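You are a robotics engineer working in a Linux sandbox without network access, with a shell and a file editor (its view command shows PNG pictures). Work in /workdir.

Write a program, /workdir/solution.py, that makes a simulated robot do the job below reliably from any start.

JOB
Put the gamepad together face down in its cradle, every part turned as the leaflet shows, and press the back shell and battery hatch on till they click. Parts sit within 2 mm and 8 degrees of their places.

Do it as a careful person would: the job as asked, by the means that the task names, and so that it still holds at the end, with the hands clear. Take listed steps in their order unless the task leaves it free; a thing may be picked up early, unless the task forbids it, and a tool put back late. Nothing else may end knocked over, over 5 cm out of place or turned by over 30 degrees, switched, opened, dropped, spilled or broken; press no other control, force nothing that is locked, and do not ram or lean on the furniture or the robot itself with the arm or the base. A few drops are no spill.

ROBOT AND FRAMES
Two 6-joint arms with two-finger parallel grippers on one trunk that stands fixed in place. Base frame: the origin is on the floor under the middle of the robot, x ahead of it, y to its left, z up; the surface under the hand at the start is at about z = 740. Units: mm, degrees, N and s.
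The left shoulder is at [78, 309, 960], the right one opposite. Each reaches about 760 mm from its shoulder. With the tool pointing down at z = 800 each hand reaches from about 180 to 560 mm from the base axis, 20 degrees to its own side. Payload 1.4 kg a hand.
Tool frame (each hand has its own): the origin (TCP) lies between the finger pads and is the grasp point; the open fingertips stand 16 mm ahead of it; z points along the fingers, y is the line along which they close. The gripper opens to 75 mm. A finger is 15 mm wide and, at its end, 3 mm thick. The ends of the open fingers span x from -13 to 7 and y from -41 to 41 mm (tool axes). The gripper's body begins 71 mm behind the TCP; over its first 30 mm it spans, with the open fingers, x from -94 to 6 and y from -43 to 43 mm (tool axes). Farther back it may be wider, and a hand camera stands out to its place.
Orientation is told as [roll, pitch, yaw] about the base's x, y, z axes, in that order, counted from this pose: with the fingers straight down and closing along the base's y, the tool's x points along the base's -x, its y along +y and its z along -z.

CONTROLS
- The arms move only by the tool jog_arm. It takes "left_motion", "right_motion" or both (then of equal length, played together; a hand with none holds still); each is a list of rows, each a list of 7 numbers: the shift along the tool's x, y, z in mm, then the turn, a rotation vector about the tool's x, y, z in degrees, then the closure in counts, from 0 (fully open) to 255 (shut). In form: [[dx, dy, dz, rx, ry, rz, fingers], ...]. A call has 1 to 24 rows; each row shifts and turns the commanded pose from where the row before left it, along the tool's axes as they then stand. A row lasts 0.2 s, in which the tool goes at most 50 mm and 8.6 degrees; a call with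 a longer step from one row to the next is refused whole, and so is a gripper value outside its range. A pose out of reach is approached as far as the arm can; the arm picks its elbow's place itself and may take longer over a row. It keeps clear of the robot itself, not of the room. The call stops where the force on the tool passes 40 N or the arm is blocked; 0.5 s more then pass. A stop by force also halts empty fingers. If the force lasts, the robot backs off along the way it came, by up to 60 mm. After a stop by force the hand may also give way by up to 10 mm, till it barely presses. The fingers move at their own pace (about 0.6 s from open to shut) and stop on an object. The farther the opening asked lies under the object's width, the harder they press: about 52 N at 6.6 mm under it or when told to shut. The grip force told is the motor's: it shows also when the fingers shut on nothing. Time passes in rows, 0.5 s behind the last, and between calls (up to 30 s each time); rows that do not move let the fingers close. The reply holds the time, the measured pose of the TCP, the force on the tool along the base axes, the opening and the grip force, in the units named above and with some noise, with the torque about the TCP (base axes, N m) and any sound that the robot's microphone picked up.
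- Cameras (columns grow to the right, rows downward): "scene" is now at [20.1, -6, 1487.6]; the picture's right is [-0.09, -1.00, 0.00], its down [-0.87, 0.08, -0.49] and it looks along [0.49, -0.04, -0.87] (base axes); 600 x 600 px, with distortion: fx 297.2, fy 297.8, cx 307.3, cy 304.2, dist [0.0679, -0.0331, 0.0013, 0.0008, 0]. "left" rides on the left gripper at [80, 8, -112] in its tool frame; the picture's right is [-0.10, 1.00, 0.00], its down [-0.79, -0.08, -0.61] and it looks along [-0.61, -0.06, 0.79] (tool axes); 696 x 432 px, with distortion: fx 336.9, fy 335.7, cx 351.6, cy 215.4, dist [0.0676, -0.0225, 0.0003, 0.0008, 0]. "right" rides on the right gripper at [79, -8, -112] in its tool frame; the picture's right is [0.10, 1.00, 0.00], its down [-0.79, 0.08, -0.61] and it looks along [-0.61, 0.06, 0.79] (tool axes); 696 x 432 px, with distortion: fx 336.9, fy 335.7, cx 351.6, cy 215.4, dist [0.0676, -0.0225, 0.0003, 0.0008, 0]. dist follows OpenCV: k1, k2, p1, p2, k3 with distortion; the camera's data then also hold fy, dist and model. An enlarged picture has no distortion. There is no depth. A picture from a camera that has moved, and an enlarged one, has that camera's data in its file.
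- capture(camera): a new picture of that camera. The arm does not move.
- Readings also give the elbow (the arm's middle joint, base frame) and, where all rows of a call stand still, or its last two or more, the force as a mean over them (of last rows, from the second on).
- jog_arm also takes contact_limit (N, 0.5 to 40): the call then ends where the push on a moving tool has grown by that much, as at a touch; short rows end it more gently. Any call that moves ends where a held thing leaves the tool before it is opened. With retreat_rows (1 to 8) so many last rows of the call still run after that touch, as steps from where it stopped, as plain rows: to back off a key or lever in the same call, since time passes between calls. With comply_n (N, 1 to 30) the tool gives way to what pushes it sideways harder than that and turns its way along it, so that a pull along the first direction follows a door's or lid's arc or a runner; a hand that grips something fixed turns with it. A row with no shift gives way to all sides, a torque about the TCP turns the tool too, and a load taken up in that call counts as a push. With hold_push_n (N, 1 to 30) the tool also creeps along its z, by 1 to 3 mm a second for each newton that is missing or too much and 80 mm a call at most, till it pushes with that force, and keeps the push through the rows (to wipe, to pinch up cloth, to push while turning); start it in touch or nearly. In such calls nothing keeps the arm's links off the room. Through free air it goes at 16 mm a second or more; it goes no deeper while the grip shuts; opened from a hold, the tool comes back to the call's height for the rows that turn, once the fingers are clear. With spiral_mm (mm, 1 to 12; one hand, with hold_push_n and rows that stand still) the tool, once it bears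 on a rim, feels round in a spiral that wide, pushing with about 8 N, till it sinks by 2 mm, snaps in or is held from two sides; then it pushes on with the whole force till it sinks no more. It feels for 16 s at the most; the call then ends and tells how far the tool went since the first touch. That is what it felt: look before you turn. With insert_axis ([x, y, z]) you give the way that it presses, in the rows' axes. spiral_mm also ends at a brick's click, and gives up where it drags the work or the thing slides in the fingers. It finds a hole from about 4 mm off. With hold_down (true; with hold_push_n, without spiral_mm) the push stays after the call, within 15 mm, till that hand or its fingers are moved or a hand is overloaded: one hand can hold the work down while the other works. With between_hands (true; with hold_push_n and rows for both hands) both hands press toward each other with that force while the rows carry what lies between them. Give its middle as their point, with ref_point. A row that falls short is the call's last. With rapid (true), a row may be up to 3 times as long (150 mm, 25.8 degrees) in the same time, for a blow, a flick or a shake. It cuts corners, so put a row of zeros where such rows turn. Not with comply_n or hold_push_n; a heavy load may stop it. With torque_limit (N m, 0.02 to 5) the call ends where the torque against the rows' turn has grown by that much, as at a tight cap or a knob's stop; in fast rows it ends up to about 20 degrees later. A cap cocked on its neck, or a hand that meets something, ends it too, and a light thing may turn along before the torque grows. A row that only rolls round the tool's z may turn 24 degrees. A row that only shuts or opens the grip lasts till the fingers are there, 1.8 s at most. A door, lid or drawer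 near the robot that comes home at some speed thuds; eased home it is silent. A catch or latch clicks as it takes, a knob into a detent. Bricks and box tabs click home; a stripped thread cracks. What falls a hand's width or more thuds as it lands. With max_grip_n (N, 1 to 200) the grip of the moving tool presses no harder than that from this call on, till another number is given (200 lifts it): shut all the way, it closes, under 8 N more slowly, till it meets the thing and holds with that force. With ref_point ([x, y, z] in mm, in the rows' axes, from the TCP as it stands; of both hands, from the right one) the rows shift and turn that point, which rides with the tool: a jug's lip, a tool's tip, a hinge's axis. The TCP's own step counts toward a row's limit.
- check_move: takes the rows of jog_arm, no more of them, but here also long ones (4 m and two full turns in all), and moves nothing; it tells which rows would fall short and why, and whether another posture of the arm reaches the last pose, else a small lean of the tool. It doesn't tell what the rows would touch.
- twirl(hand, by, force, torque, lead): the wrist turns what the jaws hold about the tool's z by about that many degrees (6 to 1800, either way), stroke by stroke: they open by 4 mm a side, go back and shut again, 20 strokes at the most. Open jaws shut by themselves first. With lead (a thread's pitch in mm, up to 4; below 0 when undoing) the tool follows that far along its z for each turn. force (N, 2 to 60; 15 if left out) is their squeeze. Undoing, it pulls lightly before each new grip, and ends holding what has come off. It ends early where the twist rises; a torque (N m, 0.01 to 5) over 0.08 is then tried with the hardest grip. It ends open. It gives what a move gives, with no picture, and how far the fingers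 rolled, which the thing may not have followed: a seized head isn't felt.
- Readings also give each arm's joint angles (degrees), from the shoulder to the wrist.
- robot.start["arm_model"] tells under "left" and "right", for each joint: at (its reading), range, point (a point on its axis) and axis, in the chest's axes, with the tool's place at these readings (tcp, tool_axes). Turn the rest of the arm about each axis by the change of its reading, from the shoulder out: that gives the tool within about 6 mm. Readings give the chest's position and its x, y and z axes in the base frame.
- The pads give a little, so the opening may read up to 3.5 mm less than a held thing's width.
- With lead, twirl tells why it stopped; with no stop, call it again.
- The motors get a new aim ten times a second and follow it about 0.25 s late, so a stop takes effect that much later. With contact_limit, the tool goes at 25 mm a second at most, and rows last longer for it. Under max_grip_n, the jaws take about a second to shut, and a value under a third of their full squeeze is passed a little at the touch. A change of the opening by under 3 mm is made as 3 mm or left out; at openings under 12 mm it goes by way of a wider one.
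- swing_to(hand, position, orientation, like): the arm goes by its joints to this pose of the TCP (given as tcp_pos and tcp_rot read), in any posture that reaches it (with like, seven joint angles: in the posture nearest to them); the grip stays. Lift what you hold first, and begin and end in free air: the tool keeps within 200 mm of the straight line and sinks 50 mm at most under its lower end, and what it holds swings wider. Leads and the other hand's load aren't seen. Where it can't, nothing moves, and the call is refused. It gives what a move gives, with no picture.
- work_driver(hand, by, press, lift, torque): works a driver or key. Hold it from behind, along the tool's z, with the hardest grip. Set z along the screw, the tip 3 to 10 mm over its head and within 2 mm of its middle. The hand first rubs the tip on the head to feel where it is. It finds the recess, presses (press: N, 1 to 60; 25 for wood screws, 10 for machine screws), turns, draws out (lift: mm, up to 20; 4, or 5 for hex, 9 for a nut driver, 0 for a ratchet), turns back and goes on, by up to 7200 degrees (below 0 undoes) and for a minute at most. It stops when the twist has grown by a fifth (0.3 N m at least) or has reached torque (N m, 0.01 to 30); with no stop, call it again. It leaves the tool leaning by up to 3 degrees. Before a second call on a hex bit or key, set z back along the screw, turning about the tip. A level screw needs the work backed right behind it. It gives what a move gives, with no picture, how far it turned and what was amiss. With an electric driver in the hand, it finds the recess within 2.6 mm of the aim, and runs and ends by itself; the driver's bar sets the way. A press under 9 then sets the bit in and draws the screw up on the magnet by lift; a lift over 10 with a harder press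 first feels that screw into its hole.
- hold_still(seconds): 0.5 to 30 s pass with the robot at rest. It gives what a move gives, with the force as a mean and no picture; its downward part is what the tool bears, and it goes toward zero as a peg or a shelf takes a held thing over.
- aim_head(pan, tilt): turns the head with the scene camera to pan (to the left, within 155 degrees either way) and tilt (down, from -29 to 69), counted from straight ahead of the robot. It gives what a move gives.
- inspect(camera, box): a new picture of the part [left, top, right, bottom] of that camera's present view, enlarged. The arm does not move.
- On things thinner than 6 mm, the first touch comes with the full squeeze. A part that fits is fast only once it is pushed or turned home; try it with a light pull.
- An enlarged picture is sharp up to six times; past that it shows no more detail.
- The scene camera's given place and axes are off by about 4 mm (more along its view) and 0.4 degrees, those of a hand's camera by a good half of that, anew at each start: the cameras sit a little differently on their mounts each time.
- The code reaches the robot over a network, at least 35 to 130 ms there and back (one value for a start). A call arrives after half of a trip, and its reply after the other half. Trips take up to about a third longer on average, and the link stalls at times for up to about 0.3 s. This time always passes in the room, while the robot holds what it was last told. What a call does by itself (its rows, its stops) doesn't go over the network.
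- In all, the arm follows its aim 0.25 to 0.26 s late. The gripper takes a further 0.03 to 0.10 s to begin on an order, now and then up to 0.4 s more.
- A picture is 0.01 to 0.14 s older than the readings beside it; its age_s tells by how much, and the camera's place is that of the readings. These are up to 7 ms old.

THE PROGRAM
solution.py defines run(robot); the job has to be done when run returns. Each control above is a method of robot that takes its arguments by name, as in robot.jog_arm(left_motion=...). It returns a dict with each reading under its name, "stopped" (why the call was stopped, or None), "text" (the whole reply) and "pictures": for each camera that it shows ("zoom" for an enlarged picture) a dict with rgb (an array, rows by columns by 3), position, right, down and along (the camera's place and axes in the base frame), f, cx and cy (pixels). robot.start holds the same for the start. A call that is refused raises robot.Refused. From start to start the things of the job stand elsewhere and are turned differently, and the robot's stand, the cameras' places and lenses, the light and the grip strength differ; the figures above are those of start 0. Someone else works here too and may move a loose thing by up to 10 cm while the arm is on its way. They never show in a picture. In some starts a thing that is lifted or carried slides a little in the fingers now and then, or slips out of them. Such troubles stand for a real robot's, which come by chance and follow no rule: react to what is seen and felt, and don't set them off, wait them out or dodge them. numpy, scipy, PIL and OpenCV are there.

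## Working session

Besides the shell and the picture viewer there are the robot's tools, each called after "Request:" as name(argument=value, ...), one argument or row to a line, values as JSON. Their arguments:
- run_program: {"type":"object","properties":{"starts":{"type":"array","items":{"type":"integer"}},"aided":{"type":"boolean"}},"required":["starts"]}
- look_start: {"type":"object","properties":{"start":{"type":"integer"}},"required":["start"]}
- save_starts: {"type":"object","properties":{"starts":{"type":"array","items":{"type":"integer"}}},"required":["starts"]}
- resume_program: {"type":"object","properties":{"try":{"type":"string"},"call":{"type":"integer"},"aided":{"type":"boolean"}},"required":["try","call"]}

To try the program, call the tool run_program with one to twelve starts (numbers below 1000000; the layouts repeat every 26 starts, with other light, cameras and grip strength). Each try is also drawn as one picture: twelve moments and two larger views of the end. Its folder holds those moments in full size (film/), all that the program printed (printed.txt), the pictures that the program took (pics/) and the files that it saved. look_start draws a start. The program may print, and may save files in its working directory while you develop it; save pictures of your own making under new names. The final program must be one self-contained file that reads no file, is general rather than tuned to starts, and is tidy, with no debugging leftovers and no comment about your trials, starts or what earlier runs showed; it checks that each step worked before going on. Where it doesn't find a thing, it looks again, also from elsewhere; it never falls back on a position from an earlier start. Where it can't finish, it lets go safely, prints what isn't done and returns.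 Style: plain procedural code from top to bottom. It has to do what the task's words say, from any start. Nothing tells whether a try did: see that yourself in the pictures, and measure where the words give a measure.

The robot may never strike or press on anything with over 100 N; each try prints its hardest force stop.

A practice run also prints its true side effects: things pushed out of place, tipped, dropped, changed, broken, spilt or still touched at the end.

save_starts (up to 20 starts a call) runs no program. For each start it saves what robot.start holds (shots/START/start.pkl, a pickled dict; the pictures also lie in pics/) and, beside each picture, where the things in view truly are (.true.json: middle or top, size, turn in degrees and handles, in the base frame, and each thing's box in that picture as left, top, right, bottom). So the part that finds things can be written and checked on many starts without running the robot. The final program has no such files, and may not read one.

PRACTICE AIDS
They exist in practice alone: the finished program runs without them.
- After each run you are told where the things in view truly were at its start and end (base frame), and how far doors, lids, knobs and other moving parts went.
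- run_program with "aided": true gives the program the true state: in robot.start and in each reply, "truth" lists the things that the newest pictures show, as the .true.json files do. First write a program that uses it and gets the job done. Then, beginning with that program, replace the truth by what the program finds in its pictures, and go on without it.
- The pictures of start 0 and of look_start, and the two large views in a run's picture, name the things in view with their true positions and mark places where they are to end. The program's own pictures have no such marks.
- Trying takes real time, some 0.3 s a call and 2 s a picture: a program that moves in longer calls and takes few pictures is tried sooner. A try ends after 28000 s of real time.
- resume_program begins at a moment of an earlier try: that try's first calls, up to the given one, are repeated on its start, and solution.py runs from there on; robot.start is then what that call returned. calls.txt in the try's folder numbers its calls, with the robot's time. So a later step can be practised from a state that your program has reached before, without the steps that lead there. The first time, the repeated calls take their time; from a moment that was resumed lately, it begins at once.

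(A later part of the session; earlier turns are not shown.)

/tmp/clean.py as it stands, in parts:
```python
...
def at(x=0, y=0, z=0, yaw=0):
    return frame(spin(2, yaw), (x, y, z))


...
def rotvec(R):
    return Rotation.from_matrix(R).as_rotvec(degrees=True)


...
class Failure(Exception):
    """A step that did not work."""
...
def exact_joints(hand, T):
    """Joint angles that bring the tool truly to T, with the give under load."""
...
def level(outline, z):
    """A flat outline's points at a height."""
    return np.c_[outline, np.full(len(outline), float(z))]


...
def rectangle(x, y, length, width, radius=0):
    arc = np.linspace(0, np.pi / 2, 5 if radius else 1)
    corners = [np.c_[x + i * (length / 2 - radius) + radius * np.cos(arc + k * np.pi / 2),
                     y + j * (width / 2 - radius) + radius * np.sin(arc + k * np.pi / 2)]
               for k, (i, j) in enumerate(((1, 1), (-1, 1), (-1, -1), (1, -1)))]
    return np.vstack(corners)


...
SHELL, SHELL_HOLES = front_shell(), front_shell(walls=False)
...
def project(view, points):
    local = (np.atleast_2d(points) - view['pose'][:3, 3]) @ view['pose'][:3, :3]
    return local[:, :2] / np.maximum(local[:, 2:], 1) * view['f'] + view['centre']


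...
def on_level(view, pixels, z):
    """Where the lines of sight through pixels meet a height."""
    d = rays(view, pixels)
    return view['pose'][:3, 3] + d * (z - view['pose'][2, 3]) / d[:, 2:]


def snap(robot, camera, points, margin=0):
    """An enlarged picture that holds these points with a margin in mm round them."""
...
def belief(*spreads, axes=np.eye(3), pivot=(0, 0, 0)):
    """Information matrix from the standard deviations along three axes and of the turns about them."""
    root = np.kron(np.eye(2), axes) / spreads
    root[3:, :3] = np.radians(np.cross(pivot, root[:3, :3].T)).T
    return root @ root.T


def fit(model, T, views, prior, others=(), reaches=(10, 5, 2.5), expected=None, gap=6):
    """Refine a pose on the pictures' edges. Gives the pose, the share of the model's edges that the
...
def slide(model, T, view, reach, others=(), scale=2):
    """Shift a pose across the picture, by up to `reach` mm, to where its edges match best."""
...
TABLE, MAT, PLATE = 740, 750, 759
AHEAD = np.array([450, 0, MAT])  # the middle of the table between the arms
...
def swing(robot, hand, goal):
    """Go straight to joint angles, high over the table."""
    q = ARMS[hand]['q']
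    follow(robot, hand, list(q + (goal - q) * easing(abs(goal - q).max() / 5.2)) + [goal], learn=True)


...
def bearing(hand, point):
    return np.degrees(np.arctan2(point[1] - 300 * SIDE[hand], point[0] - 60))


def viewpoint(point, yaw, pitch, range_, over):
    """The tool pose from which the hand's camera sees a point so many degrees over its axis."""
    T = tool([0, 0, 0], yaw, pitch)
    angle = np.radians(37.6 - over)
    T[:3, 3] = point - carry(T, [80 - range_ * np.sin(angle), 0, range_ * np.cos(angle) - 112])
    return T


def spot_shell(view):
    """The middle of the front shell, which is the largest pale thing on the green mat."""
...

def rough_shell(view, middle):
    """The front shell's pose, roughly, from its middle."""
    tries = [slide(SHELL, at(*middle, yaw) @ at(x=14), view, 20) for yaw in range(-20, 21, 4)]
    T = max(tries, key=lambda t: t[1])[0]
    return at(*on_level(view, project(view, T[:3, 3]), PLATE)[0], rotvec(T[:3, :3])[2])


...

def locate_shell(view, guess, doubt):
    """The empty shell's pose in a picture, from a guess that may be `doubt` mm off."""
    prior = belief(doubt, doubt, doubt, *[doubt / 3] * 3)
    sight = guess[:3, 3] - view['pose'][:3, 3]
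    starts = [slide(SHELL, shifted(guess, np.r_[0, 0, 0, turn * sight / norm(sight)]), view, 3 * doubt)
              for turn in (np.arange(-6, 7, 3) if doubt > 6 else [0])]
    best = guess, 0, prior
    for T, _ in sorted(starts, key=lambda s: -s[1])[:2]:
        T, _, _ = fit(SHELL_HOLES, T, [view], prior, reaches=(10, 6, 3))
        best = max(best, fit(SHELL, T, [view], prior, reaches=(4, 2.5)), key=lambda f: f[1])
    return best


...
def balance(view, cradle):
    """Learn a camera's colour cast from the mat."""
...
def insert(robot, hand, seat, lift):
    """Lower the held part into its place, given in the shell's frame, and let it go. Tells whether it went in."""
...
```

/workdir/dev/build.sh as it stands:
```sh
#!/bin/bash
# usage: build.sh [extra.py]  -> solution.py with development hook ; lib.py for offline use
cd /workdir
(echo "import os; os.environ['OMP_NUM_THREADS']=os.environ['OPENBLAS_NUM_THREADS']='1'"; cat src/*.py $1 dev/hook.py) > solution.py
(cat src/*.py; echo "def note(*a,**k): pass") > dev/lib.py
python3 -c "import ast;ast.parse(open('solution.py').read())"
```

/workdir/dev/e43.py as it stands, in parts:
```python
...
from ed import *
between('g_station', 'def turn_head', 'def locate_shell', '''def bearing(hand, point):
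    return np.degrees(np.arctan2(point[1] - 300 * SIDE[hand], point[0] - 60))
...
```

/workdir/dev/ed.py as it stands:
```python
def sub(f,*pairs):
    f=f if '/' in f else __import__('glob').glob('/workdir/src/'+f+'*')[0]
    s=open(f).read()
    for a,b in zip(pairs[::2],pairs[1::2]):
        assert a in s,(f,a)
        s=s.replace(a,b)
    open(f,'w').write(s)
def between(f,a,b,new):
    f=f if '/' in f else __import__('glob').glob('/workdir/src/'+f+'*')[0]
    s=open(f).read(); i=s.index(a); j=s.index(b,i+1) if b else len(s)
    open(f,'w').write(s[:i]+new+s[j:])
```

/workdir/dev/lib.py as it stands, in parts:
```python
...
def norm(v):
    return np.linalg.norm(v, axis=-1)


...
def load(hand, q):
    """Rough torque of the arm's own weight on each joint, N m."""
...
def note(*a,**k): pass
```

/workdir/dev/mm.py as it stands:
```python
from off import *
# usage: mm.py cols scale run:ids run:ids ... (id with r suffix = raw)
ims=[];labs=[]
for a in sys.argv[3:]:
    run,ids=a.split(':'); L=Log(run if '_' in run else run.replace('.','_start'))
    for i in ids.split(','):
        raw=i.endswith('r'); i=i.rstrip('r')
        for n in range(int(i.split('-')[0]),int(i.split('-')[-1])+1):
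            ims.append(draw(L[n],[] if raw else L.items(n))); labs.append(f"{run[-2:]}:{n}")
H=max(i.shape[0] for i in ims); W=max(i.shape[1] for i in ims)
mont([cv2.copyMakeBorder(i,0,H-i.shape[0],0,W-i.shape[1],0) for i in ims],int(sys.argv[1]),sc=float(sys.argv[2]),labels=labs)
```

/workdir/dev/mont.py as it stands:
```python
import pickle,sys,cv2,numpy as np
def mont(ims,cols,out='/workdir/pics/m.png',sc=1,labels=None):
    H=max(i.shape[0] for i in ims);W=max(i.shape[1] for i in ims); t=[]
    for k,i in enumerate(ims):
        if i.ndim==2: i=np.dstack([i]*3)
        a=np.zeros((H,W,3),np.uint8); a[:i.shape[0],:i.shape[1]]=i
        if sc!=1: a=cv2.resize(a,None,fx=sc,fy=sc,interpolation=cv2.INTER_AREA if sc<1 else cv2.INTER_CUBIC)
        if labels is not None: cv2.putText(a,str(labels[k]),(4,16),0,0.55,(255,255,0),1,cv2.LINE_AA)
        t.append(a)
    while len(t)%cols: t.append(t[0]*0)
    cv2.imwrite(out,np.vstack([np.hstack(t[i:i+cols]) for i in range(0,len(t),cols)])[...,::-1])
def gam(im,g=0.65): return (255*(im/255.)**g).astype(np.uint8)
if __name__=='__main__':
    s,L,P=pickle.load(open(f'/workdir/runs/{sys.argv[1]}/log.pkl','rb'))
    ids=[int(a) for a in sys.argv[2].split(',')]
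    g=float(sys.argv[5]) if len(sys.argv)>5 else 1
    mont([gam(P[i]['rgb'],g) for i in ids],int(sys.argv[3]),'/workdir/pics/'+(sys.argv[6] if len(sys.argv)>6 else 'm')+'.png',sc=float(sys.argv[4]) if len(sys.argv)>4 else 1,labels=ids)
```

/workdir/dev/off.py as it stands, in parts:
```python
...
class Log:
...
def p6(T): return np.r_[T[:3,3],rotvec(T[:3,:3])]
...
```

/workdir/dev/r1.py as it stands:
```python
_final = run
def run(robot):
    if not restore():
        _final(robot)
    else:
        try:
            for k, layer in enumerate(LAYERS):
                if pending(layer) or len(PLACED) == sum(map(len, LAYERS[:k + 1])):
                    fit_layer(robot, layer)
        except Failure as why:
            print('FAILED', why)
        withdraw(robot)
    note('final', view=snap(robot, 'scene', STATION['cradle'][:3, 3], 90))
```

Request:
run_program(
  starts=[52,2,9,25,20,7],
  aided=true,
)

```text
start 52: the program ran to its end; ended at 235 s after 109 calls; force stops 0; side effects: none; picture: runs/048_start52/film.png
truly, at the start (base frame, mm): pad button middle [373.0, 71.0, 757.0], turned -142.0 degrees; pad button middle [369.0, 248.0, 757.0], turned 126.0 degrees; pad button middle [615.0, 226.0, 757.0], turned 110.0 degrees; home button middle [534.0, -22.0, 757.0], turned 7.0 degrees; pad button middle [505.0, 213.0, 757.0], turned -84.0 degrees; large contact pad middle [550.0, 195.0, 759.0], turned -82.0 degrees; shoulder button middle [637.0, 255.0, 756.0], turned -3.0 degrees; rumble motor middle [397.0, -166.0, 758.0], turned -80.0 degrees; menu button middle [434.0, 247.0, 757.0], turned 6.0 degrees; large contact pad middle [550.0, 125.0, 759.0], turned -102.0 degrees; shoulder button middle [603.0, 87.0, 756.0],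 turned 79.0 degrees; rumble motor middle [377.0, -230.0, 758.0], turned -138.0 degrees; direction pad middle [510.0, 254.0, 757.0], turned 42.0 degrees; small contact pad middle [615.0, 165.0, 759.0], turned -98.0 degrees; gamepad circuit board middle [600.0, -65.0, 760.0], turned -86.0 degrees; penlight cell middle [444.0, -201.0, 760.0], turned 96.0 degrees
truly, at the end (base frame, mm): pad button middle [373.0, 71.0, 757.0], turned -142.0 degrees; pad button middle [369.0, 248.0, 757.0], turned 126.0 degrees; pad button middle [615.0, 226.0, 757.0], turned 110.0 degrees; home button middle [534.0, -22.0, 757.0], turned 7.0 degrees; menu button middle [679.0, 91.0, 747.0], turned 84.0 degrees; large contact pad middle [550.0, 195.0, 759.0], turned -82.0 degrees; shoulder button middle [637.0, 255.0, 756.0], turned -3.0 degrees; rumble motor middle [397.0, -166.0, 758.0], turned -80.0 degrees; menu button middle [434.0, 247.0, 757.0], turned 6.0 degrees; large contact pad middle [550.0, 125.0, 759.0], turned -102.0 degrees; shoulder button middle [603.0, 87.0, 756.0], turned 79.0 degrees; rumble motor middle [377.0, -230.0, 758.0], turned -138.0 degrees; direction pad middle [510.0, 254.0, 757.0], turned 42.0 degrees; small contact pad middle [615.0, 165.0, 759.0], turned -98.0 degrees; gamepad circuit board middle [600.0, -65.0, 760.0], turned -86.0 degrees; penlight cell middle [444.0, -201.0, 760.0], turned 96.0 degrees
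real 317 cpu 60

start 2: the program ran to its end; ended at 292 s after 138 calls; force stops 0; side effects: none; picture: runs/048_start2/film.png
truly, at the start (base frame, mm): pad button middle [243.0, 246.0, 747.0], turned 119.0 degrees; pad button middle [282.0, 138.0, 757.0], turned 91.0 degrees; pad button middle [406.0, 256.0, 757.0], turned -1.0 degrees; home button middle [464.0, 154.0, 757.0], turned 130.0 degrees; pad button middle [430.0, 122.0, 757.0], turned 1.0 degrees; menu button middle [312.0, 352.0, 757.0], turned 51.0 degrees; large contact pad middle [450.0, 295.0, 759.0], turned -82.0 degrees; shoulder button middle [442.0, 26.0, 756.0], turned 80.0 degrees; rumble motor middle [273.0, -152.0, 758.0], turned 5.0 degrees; menu button middle [457.0, 351.0, 757.0], turned -67.0 degrees; large contact pad middle [450.0, 225.0, 759.0], turned -102.0 degrees; shoulder button middle [495.0, 204.0, 756.0], turned 83.0 degrees; rumble motor middle [472.0, -148.0, 758.0], turned 105.0 degrees; direction pad middle [395.0, 338.0, 757.0], turned 22.0 degrees; small contact pad middle [515.0, 265.0, 759.0], turned -98.0 degrees; gamepad circuit board middle [500.0, 35.0, 760.0], turned -86.0 degrees
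truly, at the end (base frame, mm): pad button middle [243.0, 246.0, 747.0], turned 119.0 degrees; pad button middle [282.0, 138.0, 757.0], turned 91.0 degrees; pad button middle [406.0, 256.0, 757.0], turned -1.0 degrees; home button middle [464.0, 154.0, 757.0], turned 130.0 degrees; pad button middle [430.0, 122.0, 757.0], turned 1.0 degrees; menu button middle [312.0, 352.0, 757.0], turned 51.0 degrees; large contact pad middle [450.0, 295.0, 759.0], turned -82.0 degrees; shoulder button middle [442.0, 26.0, 756.0], turned 80.0 degrees; rumble motor middle [273.0, -152.0, 758.0], turned 5.0 degrees; menu button middle [457.0, 351.0, 757.0], turned -67.0 degrees; large contact pad middle [450.0, 225.0, 759.0], turned -102.0 degrees; shoulder button middle [495.0, 204.0, 756.0], turned 83.0 degrees; rumble motor middle [472.0, -148.0, 758.0], turned 105.0 degrees; direction pad middle [395.0, 338.0, 757.0], turned 22.0 degrees; small contact pad middle [515.0, 265.0, 759.0], turned -98.0 degrees; gamepad circuit board middle [500.0, 35.0, 760.0], turned -86.0 degrees
real 361 cpu 56

start 9: the program ran to its end; ended at 244 s after 113 calls; force stops 0; side effects: none; picture: runs/048_start9/film.png
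truly, at the start (base frame, mm): pad button middle [424.0, 325.0, 757.0], turned -29.0 degrees; pad button middle [363.0, 270.0, 757.0], turned 114.0 degrees; pad button middle [460.0, 403.0, 757.0], turned 75.0 degrees; home button middle [615.0, 201.0, 757.0], turned 117.0 degrees; pad button middle [542.0, 96.0, 757.0], turned -178.0 degrees; menu button middle [651.0, 355.0, 757.0], turned -4.0 degrees; large contact pad middle [550.0, 345.0, 759.0], turned -82.0 degrees; shoulder button middle [538.0, 20.0, 756.0], turned -108.0 degrees; rumble motor middle [674.0, -56.0, 752.0], turned -74.0 degrees; menu button middle [498.0, 249.0, 757.0], turned 4.0 degrees; large contact pad middle [550.0, 277.0, 759.0], turned -102.0 degrees; shoulder button middle [560.0, -82.0, 756.0], turned -76.0 degrees; rumble motor middle [400.0, -204.0, 758.0], turned 62.0 degrees; direction pad middle [628.0, 401.0, 757.0], turned 7.0 degrees; small contact pad middle [615.0, 315.0, 759.0], turned -98.0 degrees; gamepad circuit board middle [600.0, 85.0, 760.0], turned -86.0 degrees
truly, at the end (base frame, mm): pad button middle [424.0, 325.0, 757.0], turned -29.0 degrees; pad button middle [363.0, 270.0, 757.0], turned 114.0 degrees; pad button middle [460.0, 403.0, 757.0], turned 75.0 degrees; home button middle [615.0, 201.0, 757.0], turned 117.0 degrees; pad button middle [542.0, 96.0, 757.0], turned -178.0 degrees; large contact pad middle [550.0, 345.0, 759.0], turned -82.0 degrees; shoulder button middle [538.0, 20.0, 756.0], turned -108.0 degrees; rumble motor middle [674.0, -56.0, 752.0], turned -74.0 degrees; menu button middle [498.0, 249.0, 757.0], turned 4.0 degrees; large contact pad middle [550.0, 277.0, 759.0], turned -102.0 degrees; shoulder button middle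 [560.0, -82.0, 756.0], turned -76.0 degrees; rumble motor middle [400.0, -204.0, 758.0], turned 62.0 degrees; direction pad middle [628.0, 401.0, 757.0], turned 7.0 degrees; small contact pad middle [615.0, 315.0, 759.0], turned -98.0 degrees; gamepad circuit board middle [600.0, 85.0, 760.0], turned -86.0 degrees; penlight cell middle [544.0, 180.0, 757.0], turned -171.0 degrees
real 319 cpu 59

start 25: the program ran to its end; ended at 233 s after 113 calls; force stops 0; side effects: none; picture: runs/048_start25/film.png
truly, at the start (base frame, mm): pad button middle [364.0, 283.0, 757.0], turned 112.0 degrees; pad button middle [684.0, 387.0, 747.0], turned -97.0 degrees; home button middle [546.0, 82.0, 757.0], turned 172.0 degrees; pad button middle [617.0, 361.0, 757.0], turned 60.0 degrees; menu button middle [392.0, 331.0, 757.0], turned -21.0 degrees; large contact pad middle [550.0, 345.0, 759.0], turned -82.0 degrees; shoulder button middle [564.0, 219.0, 756.0], turned -93.0 degrees; rumble motor middle [420.0, -201.0, 758.0], turned -86.0 degrees; menu button middle [612.0, 394.0, 757.0], turned 160.0 degrees; large contact pad middle [550.0, 275.0, 759.0], turned -102.0 degrees; shoulder button middle [539.0, 153.0, 756.0], turned 169.0 degrees; rumble motor middle [379.0, -21.0, 758.0], turned -177.0 degrees; direction pad middle [493.0, 355.0, 757.0], turned -75.0 degrees; small contact pad middle [615.0, 315.0, 759.0], turned -98.0 degrees; gamepad circuit board middle [600.0, 85.0, 760.0], turned -86.0 degrees; penlight cell middle [450.0, -30.0, 758.0], turned -90.0 degrees
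truly, at the end (base frame, mm): pad button middle [364.0, 283.0, 757.0], turned 112.0 degrees; pad button middle [684.0, 387.0, 747.0], turned -97.0 degrees; home button middle [546.0, 82.0, 757.0], turned 172.0 degrees; pad button middle [617.0, 361.0, 757.0], turned 60.0 degrees; menu button middle [392.0, 331.0, 757.0], turned -21.0 degrees; large contact pad middle [550.0, 345.0, 759.0], turned -82.0 degrees; shoulder button middle [564.0, 219.0, 756.0], turned -93.0 degrees; rumble motor middle [420.0, -201.0, 758.0], turned -86.0 degrees; menu button middle [612.0, 394.0, 757.0], turned 160.0 degrees; large contact pad middle [550.0, 275.0, 759.0], turned -102.0 degrees; shoulder button middle [539.0, 153.0, 756.0], turned 169.0 degrees; rumble motor middle [379.0, -21.0, 758.0], turned -177.0 degrees; direction pad middle [493.0, 355.0, 757.0], turned -75.0 degrees; small contact pad middle [615.0, 315.0, 759.0], turned -98.0 degrees; gamepad circuit board middle [600.0, 85.0, 760.0], turned -86.0 degrees; penlight cell middle [450.0, -30.0, 758.0], turned -90.0 degrees
real 323 cpu 52

start 20: the program ran to its end; ended at 230 s after 110 calls; force stops 0; side effects: none; picture: runs/048_start20/film.png
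truly, at the start (base frame, mm): pad button middle [619.0, 245.0, 747.0], turned -152.0 degrees; pad button middle [297.0, 78.0, 746.0], turned 78.0 degrees; pad button middle [526.0, 122.0, 757.0], turned 127.0 degrees; home button middle [582.0, 75.0, 757.0], turned 161.0 degrees; pad button middle [489.0, 73.0, 757.0], turned -12.0 degrees; large contact pad middle [500.0, 245.0, 759.0], turned -82.0 degrees; shoulder button middle [481.0, 1.0, 756.0], turned -51.0 degrees; rumble motor middle [327.0, -150.0, 758.0], turned -7.0 degrees; menu button middle [553.0, 84.0, 757.0], turned -122.0 degrees; large contact pad middle [500.0, 175.0, 759.0], turned -102.0 degrees; shoulder button middle [568.0, 276.0, 756.0], turned 112.0 degrees; rumble motor middle [395.0, -305.0, 758.0], turned -13.0 degrees; direction pad middle [427.0, 315.0, 757.0], turned -104.0 degrees; small contact pad middle [565.0, 215.0, 759.0], turned -98.0 degrees; gamepad circuit board middle [550.0, -15.0, 760.0], turned -86.0 degrees; penlight cell middle [400.0, -130.0, 758.0], turned -90.0 degrees
truly, at the end (base frame, mm): pad button middle [619.0, 245.0, 747.0], turned -152.0 degrees; pad button middle [297.0, 78.0, 746.0], turned 78.0 degrees; pad button middle [526.0, 122.0, 757.0], turned 127.0 degrees; home button middle [582.0, 75.0, 757.0], turned 161.0 degrees; pad button middle [489.0, 73.0, 757.0], turned -12.0 degrees; menu button middle [602.0, 136.0, 757.0], turned 179.0 degrees; large contact pad middle [500.0, 245.0, 759.0], turned -82.0 degrees; shoulder button middle [481.0, 1.0, 756.0], turned -51.0 degrees; rumble motor middle [327.0, -150.0, 758.0], turned -7.0 degrees; menu button middle [553.0, 84.0, 757.0], turned -122.0 degrees; large contact pad middle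 [500.0, 175.0, 759.0], turned -102.0 degrees; shoulder button middle [568.0, 276.0, 756.0], turned 112.0 degrees; rumble motor middle [395.0, -305.0, 758.0], turned -13.0 degrees; direction pad middle [427.0, 315.0, 757.0], turned -104.0 degrees; small contact pad middle [565.0, 215.0, 759.0], turned -98.0 degrees; gamepad circuit board middle [550.0, -15.0, 760.0], turned -86.0 degrees
real 306 cpu 50

start 7: the program ran to its end; ended at 240 s after 109 calls; force stops 0; side effects: none; picture: runs/048_start7/film.png
truly, at the start (base frame, mm): pad button middle [298.0, 218.0, 746.0], turned 73.0 degrees; pad button middle [416.0, 261.0, 757.0], turned -6.0 degrees; home button middle [561.0, 266.0, 757.0], turned -144.0 degrees; pad button middle [540.0, -48.0, 757.0], turned 139.0 degrees; menu button middle [706.0, 215.0, 747.0], turned 20.0 degrees; large contact pad middle [550.0, 195.0, 759.0], turned -82.0 degrees; shoulder button middle [614.0, 220.0, 756.0], turned 116.0 degrees; rumble motor middle [464.0, -354.0, 758.0], turned -160.0 degrees; menu button middle [448.0, 176.0, 757.0], turned 164.0 degrees; large contact pad middle [550.0, 125.0, 759.0], turned -102.0 degrees; shoulder button middle [567.0, 74.0, 756.0], turned -76.0 degrees; rumble motor middle [513.0, -356.0, 758.0], turned -142.0 degrees; direction pad middle [488.0, 239.0, 757.0], turned -153.0 degrees; small contact pad middle [615.0, 165.0, 759.0], turned -98.0 degrees; gamepad circuit board middle [600.0, -65.0, 760.0], turned -86.0 degrees; penlight cell middle [450.0, -180.0, 758.0], turned -90.0 degrees
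truly, at the end (base frame, mm): pad button middle [298.0, 218.0, 746.0], turned 73.0 degrees; pad button middle [416.0, 261.0, 757.0], turned -6.0 degrees; pad button middle [644.0, 111.0, 757.0], turned -28.0 degrees; home button middle [561.0, 266.0, 757.0], turned -144.0 degrees; pad button middle [540.0, -48.0, 757.0], turned 139.0 degrees; menu button middle [706.0, 215.0, 747.0], turned 20.0 degrees; large contact pad middle [550.0, 195.0, 759.0], turned -82.0 degrees; shoulder button middle [614.0, 220.0, 756.0], turned 116.0 degrees; rumble motor middle [464.0, -354.0, 758.0], turned -160.0 degrees; menu button middle [448.0, 176.0, 757.0], turned 164.0 degrees; large contact pad middle [550.0, 125.0, 759.0], turned -102.0 degrees; shoulder button middle [567.0, 74.0, 756.0], turned -76.0 degrees; rumble motor middle [513.0, -356.0, 758.0], turned -142.0 degrees; direction pad middle [488.0, 239.0, 757.0], turned -153.0 degrees; small contact pad middle [615.0, 165.0, 759.0], turned -98.0 degrees; gamepad circuit board middle [600.0, -65.0, 760.0], turned -86.0 degrees
real 332 cpu 58
```

```bash
cd /workdir/dev; cat > t44.py <<'E'
from off import *
for d in sorted(glob.glob(f'/workdir/runs/{sys.argv[1]}_start*')):
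    L=Log(d); truth={}
    for c,ts in L.d['truth']:
        for x in ts: truth[x['name'],tuple(np.round(np.array(x['centre'])/3))]=x
    parts=pickle.load(open(d+'/loose.pkl','rb')); T=list(truth.values())
    sh=[x for x in T if 'front shell' in x['name']]
    res=[]
    for n,P,sc in parts:
        c=[x for x in T if n.split()[-1] in x['name']]
        pos=P[:3,3]+(P[:3,:3]@[-20,0,0] if n=='back shell' else 0)
        x=min(c,key=lambda x:norm(pos-x['centre'])) if c else None
        res.append((n,sc,pos-x['centre'] if x else np.full(3,np.nan)))
    med=np.nanmedian([r[2] for r in res],0)
    print(os.path.basename(d),len(parts),L.d['station']['scout'],p6(L.d['station']['cradle']),sh and sh[0]['centre'],'median',med,'cands',sum(w[0]=='candidate' for _,w,_ in L.notes))
    print('   ','; '.join(f'{n} {sc:.2f} {norm(e-med):.0f}' for n,sc,e in res if sc<0.5 or not norm(e-med)<5))
E
python3 t44.py 048; grep -h -E "spotted|again|calibration" ../runs/048_start52/notes.txt | cut -c1-110 | head -22; python3 mm.py 4 0.5 048.52:0-3,23-38
```

```text
048_start2 20 right [368.68  64.56 759.     0.     0.    -0.42] [] median [-3.2 -6.4  0.1] cands 19
    cell 0.73 nan; cell 0.63 nan; motor 0.57 5; back shell 0.53 nan; hatch 0.43 nan
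048_start20 20 left [425.67  29.62 759.     0.     0.     0.67] [] median [ 1.98 10.64  0.12] cands 9
    cell 0.74 45; hatch 0.67 nan; motor 0.63 7; back shell 0.52 nan; red button 0.34 5
048_start25 20 left [470.91 117.09 759.     0.     0.    -0.22] [] median [-1.4  -3.6   0.11] cands 9
    cell 0.73 40; hatch 0.62 nan; back shell 0.53 nan
048_start52 20 left [463.54 -28.11 759.     0.     0.    -0.09] [] median [-9.84  3.    0.1 ] cands 9
    hatch 0.71 nan; cell 0.71 102; back shell 0.57 nan; motor 0.48 5
048_start7 20 left [468.68 -30.59 759.     0.     0.    -0.08] [] median [-4.43 -0.75  0.1 ] cands 8
    cell 0.67 187; hatch 0.66 nan; back shell 0.63 nan; menu button 0.57 319
048_start9 20 left [464.26 123.23 759.     0.     0.     0.09] [] median [-8.5   3.29  0.09] cands 9
    hatch 0.70 nan; cell 0.69 nan; cell 0.67 nan; back shell 0.64 nan
c4 spotted left #0 middle=[477.44 -33.27 759]
c6 spotted left #1 middle=[468.98 -20.3 759]
c8 spotted left #2 middle=[464.68 -5.13 759]
c13 calibration left #4 support=0.66 off=[-1.4 -13.8 6.35 -2.37 -1.39 -2.76]
c15 calibration left #5 support=0.70 off=[0.17 -1.16 -0.4 -0.17 -0.31 -0.22]
c17 calibration left #6 support=0.67 off=[1.18 -0.63 0.26 -0.02 -0.26 -0.11]
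c19 calibration left #7 support=0.67 off=[-0.15 0.65 1.23 0.01 0.1 0.15]
c21 calibration left #8 support=0.66 off=[0.42 0.69 0.71 0.06 0.06 0.11]
c23 calibration left #9 support=0.69 off=[-0.46 0.34 -1.09 0.19 0.13 0.04]
c25 calibration left #10 support=0.67 off=[1.19 -2.41 0.06 -0.01 0.17 -0.03]
c27 calibration left #11 support=0.66 off=[0.62 -0.21 1.52 -0.12 -0.2 -0.06]
c29 calibration left #12 support=0.72 off=[0.18 0.43 1.32 0.03 -0.06 0.01]
c29 again left #4 support=0.66 off=[-0.79 -0.03 -0.23 -0.02 0.06 0.05]
c29 again left #5 support=0.69 off=[-0.47 0.14 -0.65 -0 -0.09 -0.13]
c29 again left #6 support=0.67 off=[0.2 -0.14 -0.34 0.06 -0.03 -0.09]
c29 again left #7 support=0.67 off=[0.25 -0.08 0.52 0.02 0.08 0.08]
c29 again left #8 support=0.66 off=[0.29 0.28 0.57 -0.02 0.05 0.09]
c29 again left #9 support=0.69 off=[-0.76 0.32 -1.13 0.1 0.08 0.07]
c29 again left #10 support=0.67 off=[0.12 -0.63 -0.42 0.07 0.17 -0.03]
c29 again left #11 support=0.66 off=[0.37 -0.13 1.21 -0.1 -0.19 -0.04]
c29 again left #12 support=0.71 off=[0.15 0.36 1.13 0.01 -0.07 0.02]
c36 calibration right #14 support=0.60 off=[15.9 2.19 6.66 -0.17 -3 -1.87]
```

View /workdir/pics/m.png

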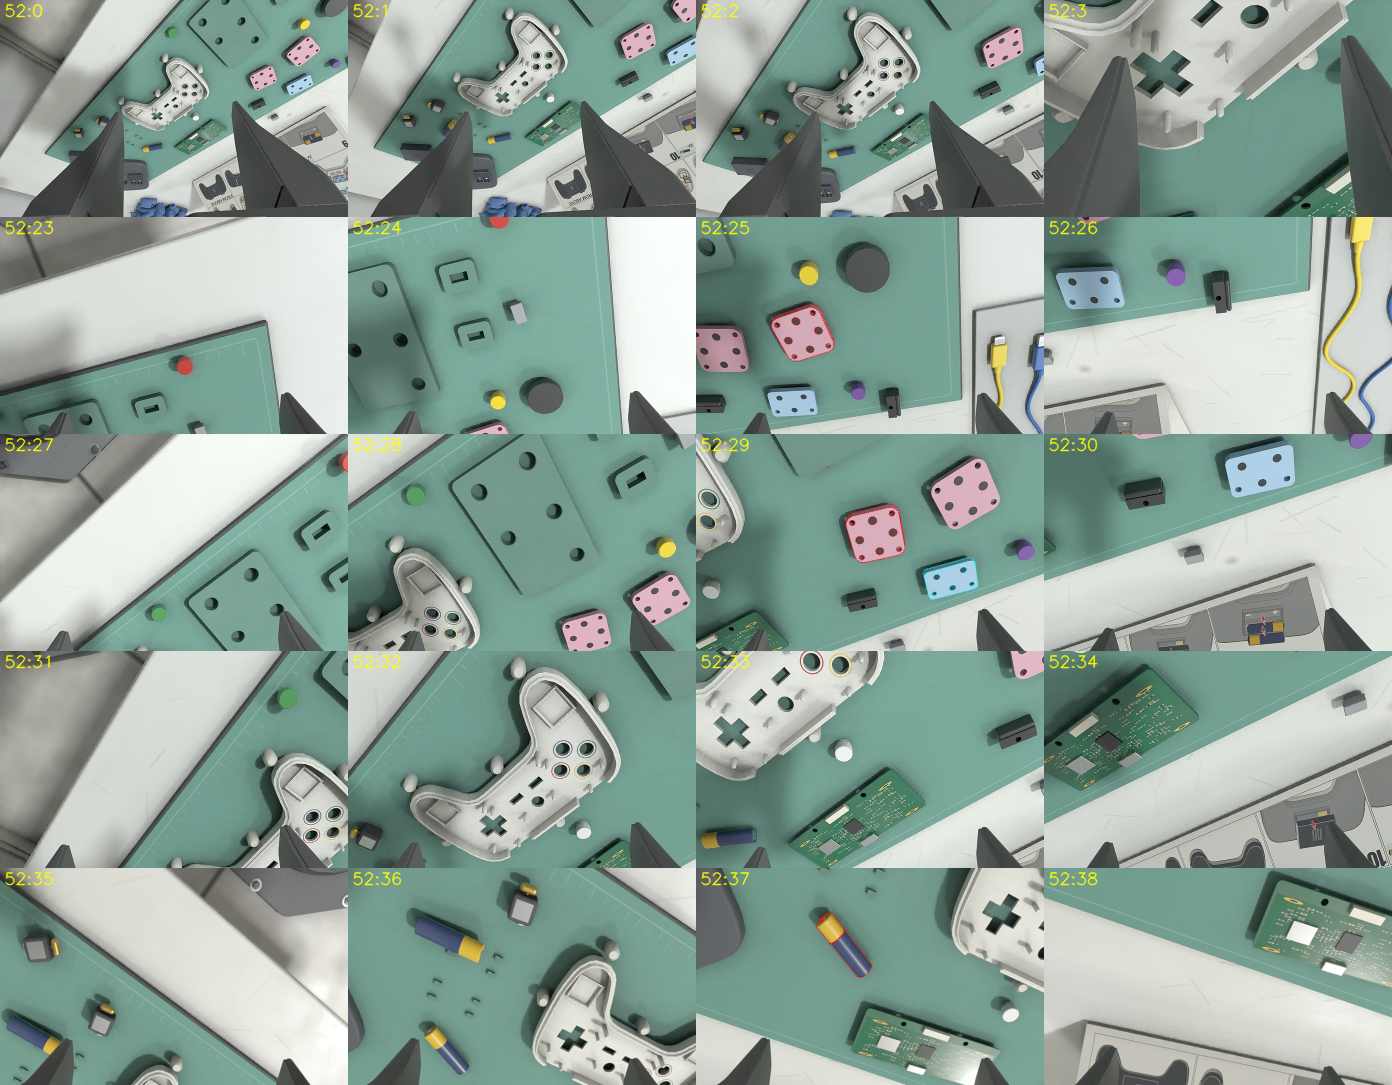

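```bash
cd /workdir/dev; grep -h -E "spotted|again|calibration|mount" ../runs/048_start2/notes.txt | cut -c1-110 | head -27; grep -h -E "menu" ../runs/048_start7/notes.txt | cut -c1-150; python3 mm.py 4 0.5 048.2:0-2,4 048.7:25,26,29,30
```

```text
c6 spotted left #0 middle=[377.33 35.46 759]
c8 spotted left #1 middle=[374.05 59.84 759]
c10 spotted left #2 middle=[369.43 81.71 759]
c14 mount left #3 support=0.76 T=[-1.43 1.14 -1.14 -0.01 -0.01 0.02]
c15 calibration left #4 support=0.31 off=[-2.75 -9.9 5.57 2.34 1.6 -7.83]
c17 calibration left #5 support=0.31 off=[-3.18 -4.77 -2.72 3.87 2.33 -6.82]
c19 calibration left #6 support=0.32 off=[0.02 -6.15 -2.7 3.66 4.78 -4.62]
c21 calibration left #7 support=0.24 off=[-0.39 6.84 1.25 3.64 -0.28 -0.33]
c23 calibration left #8 support=0.30 off=[2.66 -6.38 11.39 3.62 -6.56 -4.7]
c25 calibration left #9 support=0.26 off=[-10.03 -2.67 1.61 1.81 -1.15 -3.23]
c27 calibration left #10 support=0.27 off=[-1.43 -2.13 7.41 -0.96 -4.69 -6.66]
c29 calibration left #11 support=0.30 off=[-2.07 -9.83 0.74 -4.41 -5.9 -7.36]
c31 calibration left #12 support=0.33 off=[-3.88 -6.89 7.54 2.07 -1.55 -7.78]
c31 again left #4 support=0.23 off=[-4.47 -2.7 0.47 -1.24 1.03 -0.72]
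c31 again left #5 support=0.24 off=[1.59 -2.38 1.46 -0.61 0.16 -0.43]
c31 again left #6 support=0.23 off=[3.34 -4.28 0.12 -0.61 -0.67 -0.63]
c31 again left #7 support=0.24 off=[3.57 6.23 0.85 0.9 -0.65 1.33]
c31 again left #8 support=0.24 off=[3.74 0.62 5.07 0.2 -1.22 0.56]
c31 again left #9 support=0.27 off=[-4.95 -3.54 0.28 -0.3 0.87 -0.7]
c31 again left #10 support=0.23 off=[-7.13 0.68 3.28 -0.96 1.88 -0.95]
c31 again left #11 support=0.20 off=[-5.45 -0.12 0.6 -0.27 1.34 -0.28]
c31 again left #12 support=0.25 off=[-0.82 3.24 -4.28 1.52 0.69 0.71]
c35 spotted right #13 middle=[365.67 70 759]
c37 spotted right #14 middle=[358.88 58.92 759]
c39 spotted right #15 middle=[358.12 54.63 759]
c43 mount right #16 support=0.80 T=[-1.07 -0.47 -1.2 -0.03 -0.01 -0.01]
c44 calibration right #17 support=0.64 off=[-2.81 -3.39 1.85 2.05 0.01 0.69]
c108 candidate menu button score=0.57 T=[462.46 -358.82 756.15 -0.92 -0.71 19.4] colour=0.82
c108 candidate menu button score=0.46 T=[511.9 -362.32 756.11 0.02 -0.41 37.52] colour=0.83
c108 candidate menu button score=0.76 T=[443.88 175.94 756.15 1.5 -1.48 75.49] colour=0.91
c108 LOOSE menu button score=0.76 T=[443.88 175.94 756.15 1.5 -1.48 75.49]
c108 LOOSE menu button score=0.57 T=[462.46 -358.82 756.15 -0.92 -0.71 19.4]
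```

View /workdir/pics/m.png

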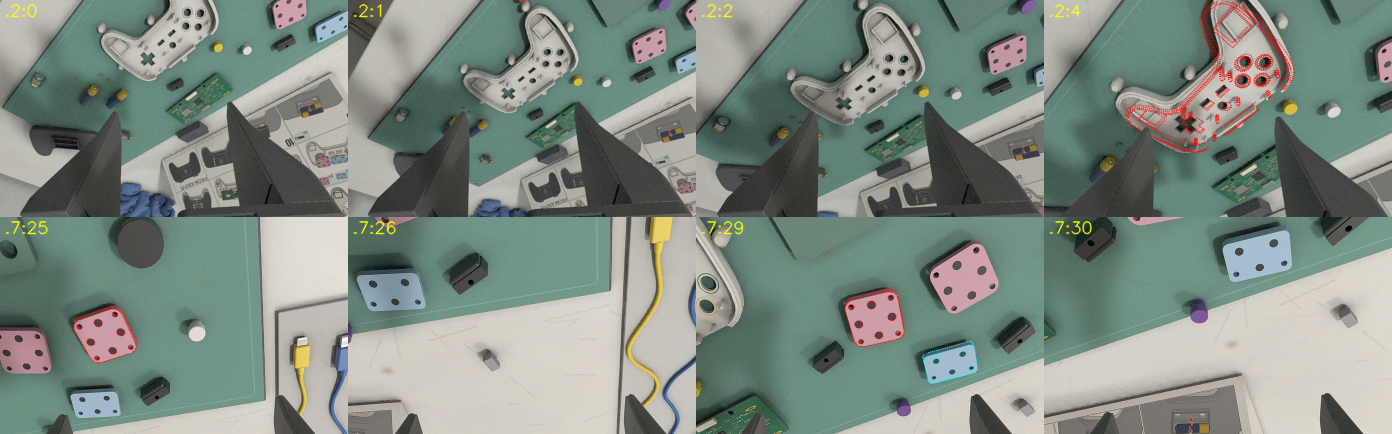

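```bash
cd /workdir; python3 - <<'E'
import sys; sys.path.insert(0,'dev')
from ed import *
between('g_station', 'def rough_shell', 'def locate_shell', '''def levelled(view, T):
    """A pose of the shell, laid flat in the cradle's height on its line of sight."""
    return at(*on_level(view, project(view, T[:3, 3]), PLATE)[0], rotvec(T[:3, :3])[2])


def shell_from_above(robot):
    """The front shell's pose as the scene camera sees it."""
    overview = snap(robot, 'scene', level(rectangle(*AHEAD[:2], 500, 1000), MAT))
    middle = spot_shell(overview)
    view, prior = snap(robot, 'scene', middle, 125), belief(5, 5, 0.01, 0.01, 0.01, 3)
    tries = [slide(SHELL, at(*middle, yaw) @ at(x=14), view, 20) for yaw in range(-20, 21, 4)]
    T, _, _ = fit(SHELL_HOLES, levelled(view, max(tries, key=lambda t: t[1])[0]), [view], prior, reaches=(6, 3))
    T, support, _ = fit(SHELL, T, [view], prior, reaches=(2.5, 2))
    note('shell', support, T)
    if support < 0.3:
        raise Failure('the front shell was not found')
    balance(overview, T)
    return T


def shell_by_hand(robot, hand):
    """The front shell's rough pose as a hand's camera sees it, moving in on it from high over the table."""
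    middle = AHEAD
    for range_ in (420, 360, 300):
        swing(robot, hand, exact_joints(hand, viewpoint(middle, bearing(hand, middle), 15, range_, 15)))
        view = snap(robot, hand, middle, range_ / 2)
        middle = spot_shell(view)
        note('spotted', hand, view=view, middle=middle)
    fits = [locate_shell(view, at(*middle, yaw) @ at(x=14), 12) for yaw in range(-20, 21, 10)]
    T, support, _ = max(fits, key=lambda f: f[1])
    note('shell', support, T)
    if support < 0.4:
        raise Failure('the front shell was not found')
    return levelled(view, T)


''')
sub('g_station', 'def levelled(', 'def laid_flat(', 'levelled(view', 'laid_flat(view', "laid flat in the cradle's height on its line of sight", "set level at the cradle's height on its line of sight")
E
python3 dev/final.py /tmp/clean.py; dev/build.sh dev/r1.py; cd dev; cat > t45.py <<'E'
from off import *
for d in sorted(glob.glob('/workdir/runs/048_start*')):
    L=Log(d)
    for n in [n for n,w,_ in L.notes if w[0]=='spotted'][2::3]:
        view=L[n]; middle=spot_shell(view); t=time.time()
        fits = [locate_shell(view, at(*middle, yaw) @ at(x=14), 12) for yaw in range(-20, 21, 10)]
        T=max(fits,key=lambda f:f[1])[0]
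        print(d[-8:],n,np.array([f[1] for f in fits]),p6(laid_flat(view,T)),p6(L.d['station']['cradle'])[[0,1,5]],round(time.time()-t,1))
E
python3 t45.py
```

```text
unused globals: set()
2249 lines
8_start2 2 [0.28 0.4  0.59 0.44 0.29] [383.83  44.16 759.     0.     0.    -2.06] [368.68  64.56  -0.42] 1.4
8_start2 15 [0.36 0.66 0.66 0.39 0.29] [372.57  80.4  759.     0.     0.    -1.18] [368.68  64.56  -0.42] 1.4
_start20 2 [0.3  0.4  0.66 0.64 0.33] [417.93  10.44 759.     0.     0.     0.97] [425.67  29.62   0.67] 1.5
_start25 2 [0.31 0.65 0.66 0.61 0.32] [474.39 118.88 759.     0.     0.    -2.1 ] [470.91 117.09  -0.22] 1.4
_start52 2 [0.29 0.36 0.64 0.64 0.39] [482.56 -42.9  759.     0.     0.     2.68] [463.54 -28.11  -0.09] 1.5
8_start7 2 [0.3  0.4  0.47 0.65 0.33] [477.08 -36.49 759.     0.     0.     0.13] [468.68 -30.59  -0.08] 1.2
8_start9 2 [0.27 0.55 0.55 0.52 0.29] [479.08 110.54 759.     0.     0.    -0.72] [464.26 123.23   0.09] 1.3
```

```bash
cd /workdir; python3 - <<'E'
import sys; sys.path.insert(0,'dev')
from ed import *
sub('g_station', "at(x=14), 12) for yaw in range(-20, 21, 10)]", "at(x=14), 12) for yaw in range(-20, 21, 5)]")
E
python3 dev/final.py /tmp/clean.py; (printf "def shell_from_above(robot):\n    raise Failure('forced')\n"; cat dev/r1.py) > dev/r12.py; dev/build.sh dev/r12.py
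```

```text
unused globals: set()
2249 lines
```

Request:
run_program(
  starts=[52,60,61,62,63,64,65,66],
)

```text
start 52: the simulator could not run this start; take another

start 60: the program ran to its end; ended at 1956 s after 933 calls; force stops 0; side effects: none; picture: runs/049_start60/film.png
truly, at the start (base frame, mm): pad button middle [248.0, 182.0, 747.0], turned -6.0 degrees; pad button middle [588.0, 245.0, 747.0], turned 140.0 degrees; pad button middle [412.0, 415.0, 757.0], turned 150.0 degrees; home button middle [463.0, 193.0, 757.0], turned 147.0 degrees; pad button middle [425.0, 193.0, 757.0], turned 114.0 degrees; large contact pad middle [450.0, 345.0, 759.0], turned -82.0 degrees; shoulder button middle [400.0, 232.0, 756.0], turned -133.0 degrees; rumble motor middle [564.0, -9.0, 754.0], turned -117.0 degrees; menu button middle [538.0, 394.0, 757.0], turned 83.0 degrees; large contact pad middle [450.0, 275.0, 759.0], turned -102.0 degrees; shoulder button middle [433.0, 59.0, 756.0], turned 114.0 degrees; rumble motor middle [379.0, -153.0, 758.0], turned -149.0 degrees; direction pad middle [379.0, 339.0, 757.0], turned 150.0 degrees; small contact pad middle [515.0, 315.0, 759.0], turned -98.0 degrees; gamepad circuit board middle [500.0, 85.0, 760.0], turned -86.0 degrees; penlight cell middle [481.0, -47.0, 757.0], turned 65.0 degrees
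truly, at the end (base frame, mm): pad button middle [373.0, 153.0, 759.0], turned -141.0 degrees; pad button middle [360.0, 165.0, 759.0], turned -80.0 degrees; home button middle [382.0, 119.0, 759.0], turned -122.0 degrees; pad button middle [386.0, 165.0, 759.0], turned 36.0 degrees; large contact pad middle [373.0, 73.0, 768.0], turned -91.0 degrees; shoulder button middle [404.0, 160.0, 765.0], turned -90.0 degrees; rumble motor middle [326.0, 183.0, 767.0], turned -90.0 degrees; menu button middle [367.0, 109.0, 759.0], turned -90.0 degrees; large contact pad middle [373.0, 165.0, 768.0], turned 179.0 degrees; shoulder button middle [403.0, 78.0, 765.0], turned -91.0 degrees; direction pad middle [373.0, 73.0, 759.0], turned 89.0 degrees; small contact pad middle [375.0, 120.0, 768.0], turned -90.0 degrees; gamepad circuit board middle [369.0, 120.0, 774.0], turned -90.0 degrees; penlight cell middle [361.0, 119.0, 788.0], turned 90.0 degrees; penlight cell middle [380.0, 120.0, 788.0], turned -90.0 degrees; gamepad back shell middle [353.0, 120.0, 779.0], turned -90.0 degrees
real 2891 cpu 329

start 61: the simulator could not run this start; take another

start 62: the simulator could not run this start; take another

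start 63: the simulator could not run this start; take another

start 64: the simulator could not run this start; take another

start 65: the program ran to its end; ended at 3941 s after 1793 calls; force stops 0; side effects: none; picture: runs/049_start65/film.png
truly, at the start (base frame, mm): pad button middle [615.0, 94.0, 747.0], turned -77.0 degrees; pad button middle [315.0, 23.0, 757.0], turned -47.0 degrees; pad button middle [578.0, -17.0, 757.0], turned 177.0 degrees; home button middle [582.0, 54.0, 757.0], turned 72.0 degrees; pad button middle [484.0, -11.0, 757.0], turned 177.0 degrees; menu button middle [311.0, -27.0, 757.0], turned 97.0 degrees; large contact pad middle [500.0, 145.0, 759.0], turned -82.0 degrees; shoulder button middle [489.0, -123.0, 756.0], turned 51.0 degrees; rumble motor middle [391.0, -391.0, 758.0], turned -162.0 degrees; menu button middle [449.0, 100.0, 757.0], turned 160.0 degrees; large contact pad middle [500.0, 75.0, 759.0], turned -102.0 degrees; shoulder button middle [423.0, 202.0, 756.0], turned -165.0 degrees; rumble motor middle [433.0, -422.0, 758.0], turned -51.0 degrees; direction pad middle [591.0, 207.0, 757.0], turned 48.0 degrees; small contact pad middle [565.0, 115.0, 759.0], turned -98.0 degrees; gamepad circuit board middle [550.0, -115.0, 760.0], turned -86.0 degrees
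truly, at the end (base frame, mm): pad button middle [410.0, -33.0, 759.0], turned -129.0 degrees; home button middle [431.0, -79.0, 759.0], turned 51.0 degrees; pad button middle [436.0, -34.0, 759.0], turned 49.0 degrees; large contact pad middle [422.0, -125.0, 768.0], turned -91.0 degrees; menu button middle [417.0, -68.0, 759.0], turned 90.0 degrees; large contact pad middle [423.0, -33.0, 768.0], turned -1.0 degrees; shoulder button middle [453.0, -121.0, 765.0], turned -91.0 degrees; small contact pad middle [425.0, -80.0, 768.0], turned -91.0 degrees; gamepad circuit board middle [419.0, -79.0, 774.0], turned -91.0 degrees; gamepad back shell middle [403.0, -79.0, 779.0], turned -91.0 degrees; battery hatch middle [421.0, -80.0, 790.0], turned -91.0 degrees; green small plug middle [552.0, 453.0, 749.0], turned 90.0 degrees; purple small plug middle [553.0, 377.0, 749.0], turned 90.0 degrees; red flat plug middle [561.0, 415.0, 749.0], turned 90.0 degrees; gamepad front shell middle [403.0, -79.0, 767.0], turned -91.0 degrees; blue flat plug middle [563.0, 339.0, 749.0], turned 90.0 degrees
real 5489 cpu 736

start 66: the program ran to its end; ended at 1741 s after 860 calls; force stops 0; side effects: none; picture: runs/049_start66/film.png
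truly, at the start (base frame, mm): pad button middle [246.0, 75.0, 747.0], turned -106.0 degrees; pad button middle [226.0, 217.0, 747.0], turned -118.0 degrees; pad button middle [498.0, 197.0, 757.0], turned -47.0 degrees; home button middle [356.0, 197.0, 757.0], turned -160.0 degrees; pad button middle [444.0, -34.0, 757.0], turned -108.0 degrees; menu button middle [566.0, 93.0, 747.0], turned -163.0 degrees; large contact pad middle [450.0, 145.0, 759.0], turned -82.0 degrees; shoulder button middle [392.0, 34.0, 756.0], turned 14.0 degrees; rumble motor middle [370.0, -417.0, 758.0], turned 111.0 degrees; menu button middle [538.0, 162.0, 757.0], turned 142.0 degrees; large contact pad middle [450.0, 75.0, 759.0], turned -102.0 degrees; shoulder button middle [432.0, -141.0, 756.0], turned 165.0 degrees; rumble motor middle [289.0, -220.0, 758.0], turned 45.0 degrees; direction pad middle [508.0, -4.0, 757.0], turned 76.0 degrees; small contact pad middle [515.0, 115.0, 759.0], turned -98.0 degrees; gamepad circuit board middle [500.0, -115.0, 760.0], turned -86.0 degrees
truly, at the end (base frame, mm): home button middle [381.0, -80.0, 759.0], turned -96.0 degrees; pad button middle [385.0, -33.0, 759.0], turned -74.0 degrees; menu button middle [366.0, -68.0, 759.0], turned 91.0 degrees; large contact pad middle [373.0, -125.0, 768.0], turned 0.0 degrees; shoulder button middle [403.0, -38.0, 765.0], turned -89.0 degrees; large contact pad middle [373.0, -33.0, 768.0], turned 0.0 degrees; direction pad middle [373.0, -125.0, 759.0], turned 0.0 degrees; small contact pad middle [375.0, -79.0, 768.0], turned -89.0 degrees; gamepad circuit board middle [369.0, -79.0, 774.0], turned -90.0 degrees; gamepad back shell middle [353.0, -80.0, 779.0], turned -90.0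 degrees; battery hatch middle [371.0, -80.0, 790.0], turned 91.0 degrees; green small plug middle [502.0, 453.0, 749.0], turned 90.0 degrees; purple small plug middle [503.0, 377.0, 749.0], turned 90.0 degrees; red flat plug middle [512.0, 415.0, 749.0], turned 90.0 degrees; blue flat plug middle [514.0, 339.0, 749.0], turned 90.0 degrees; yellow small plug middle [506.0, 301.0, 749.0], turned 90.0 degrees
real 2800 cpu 298
```

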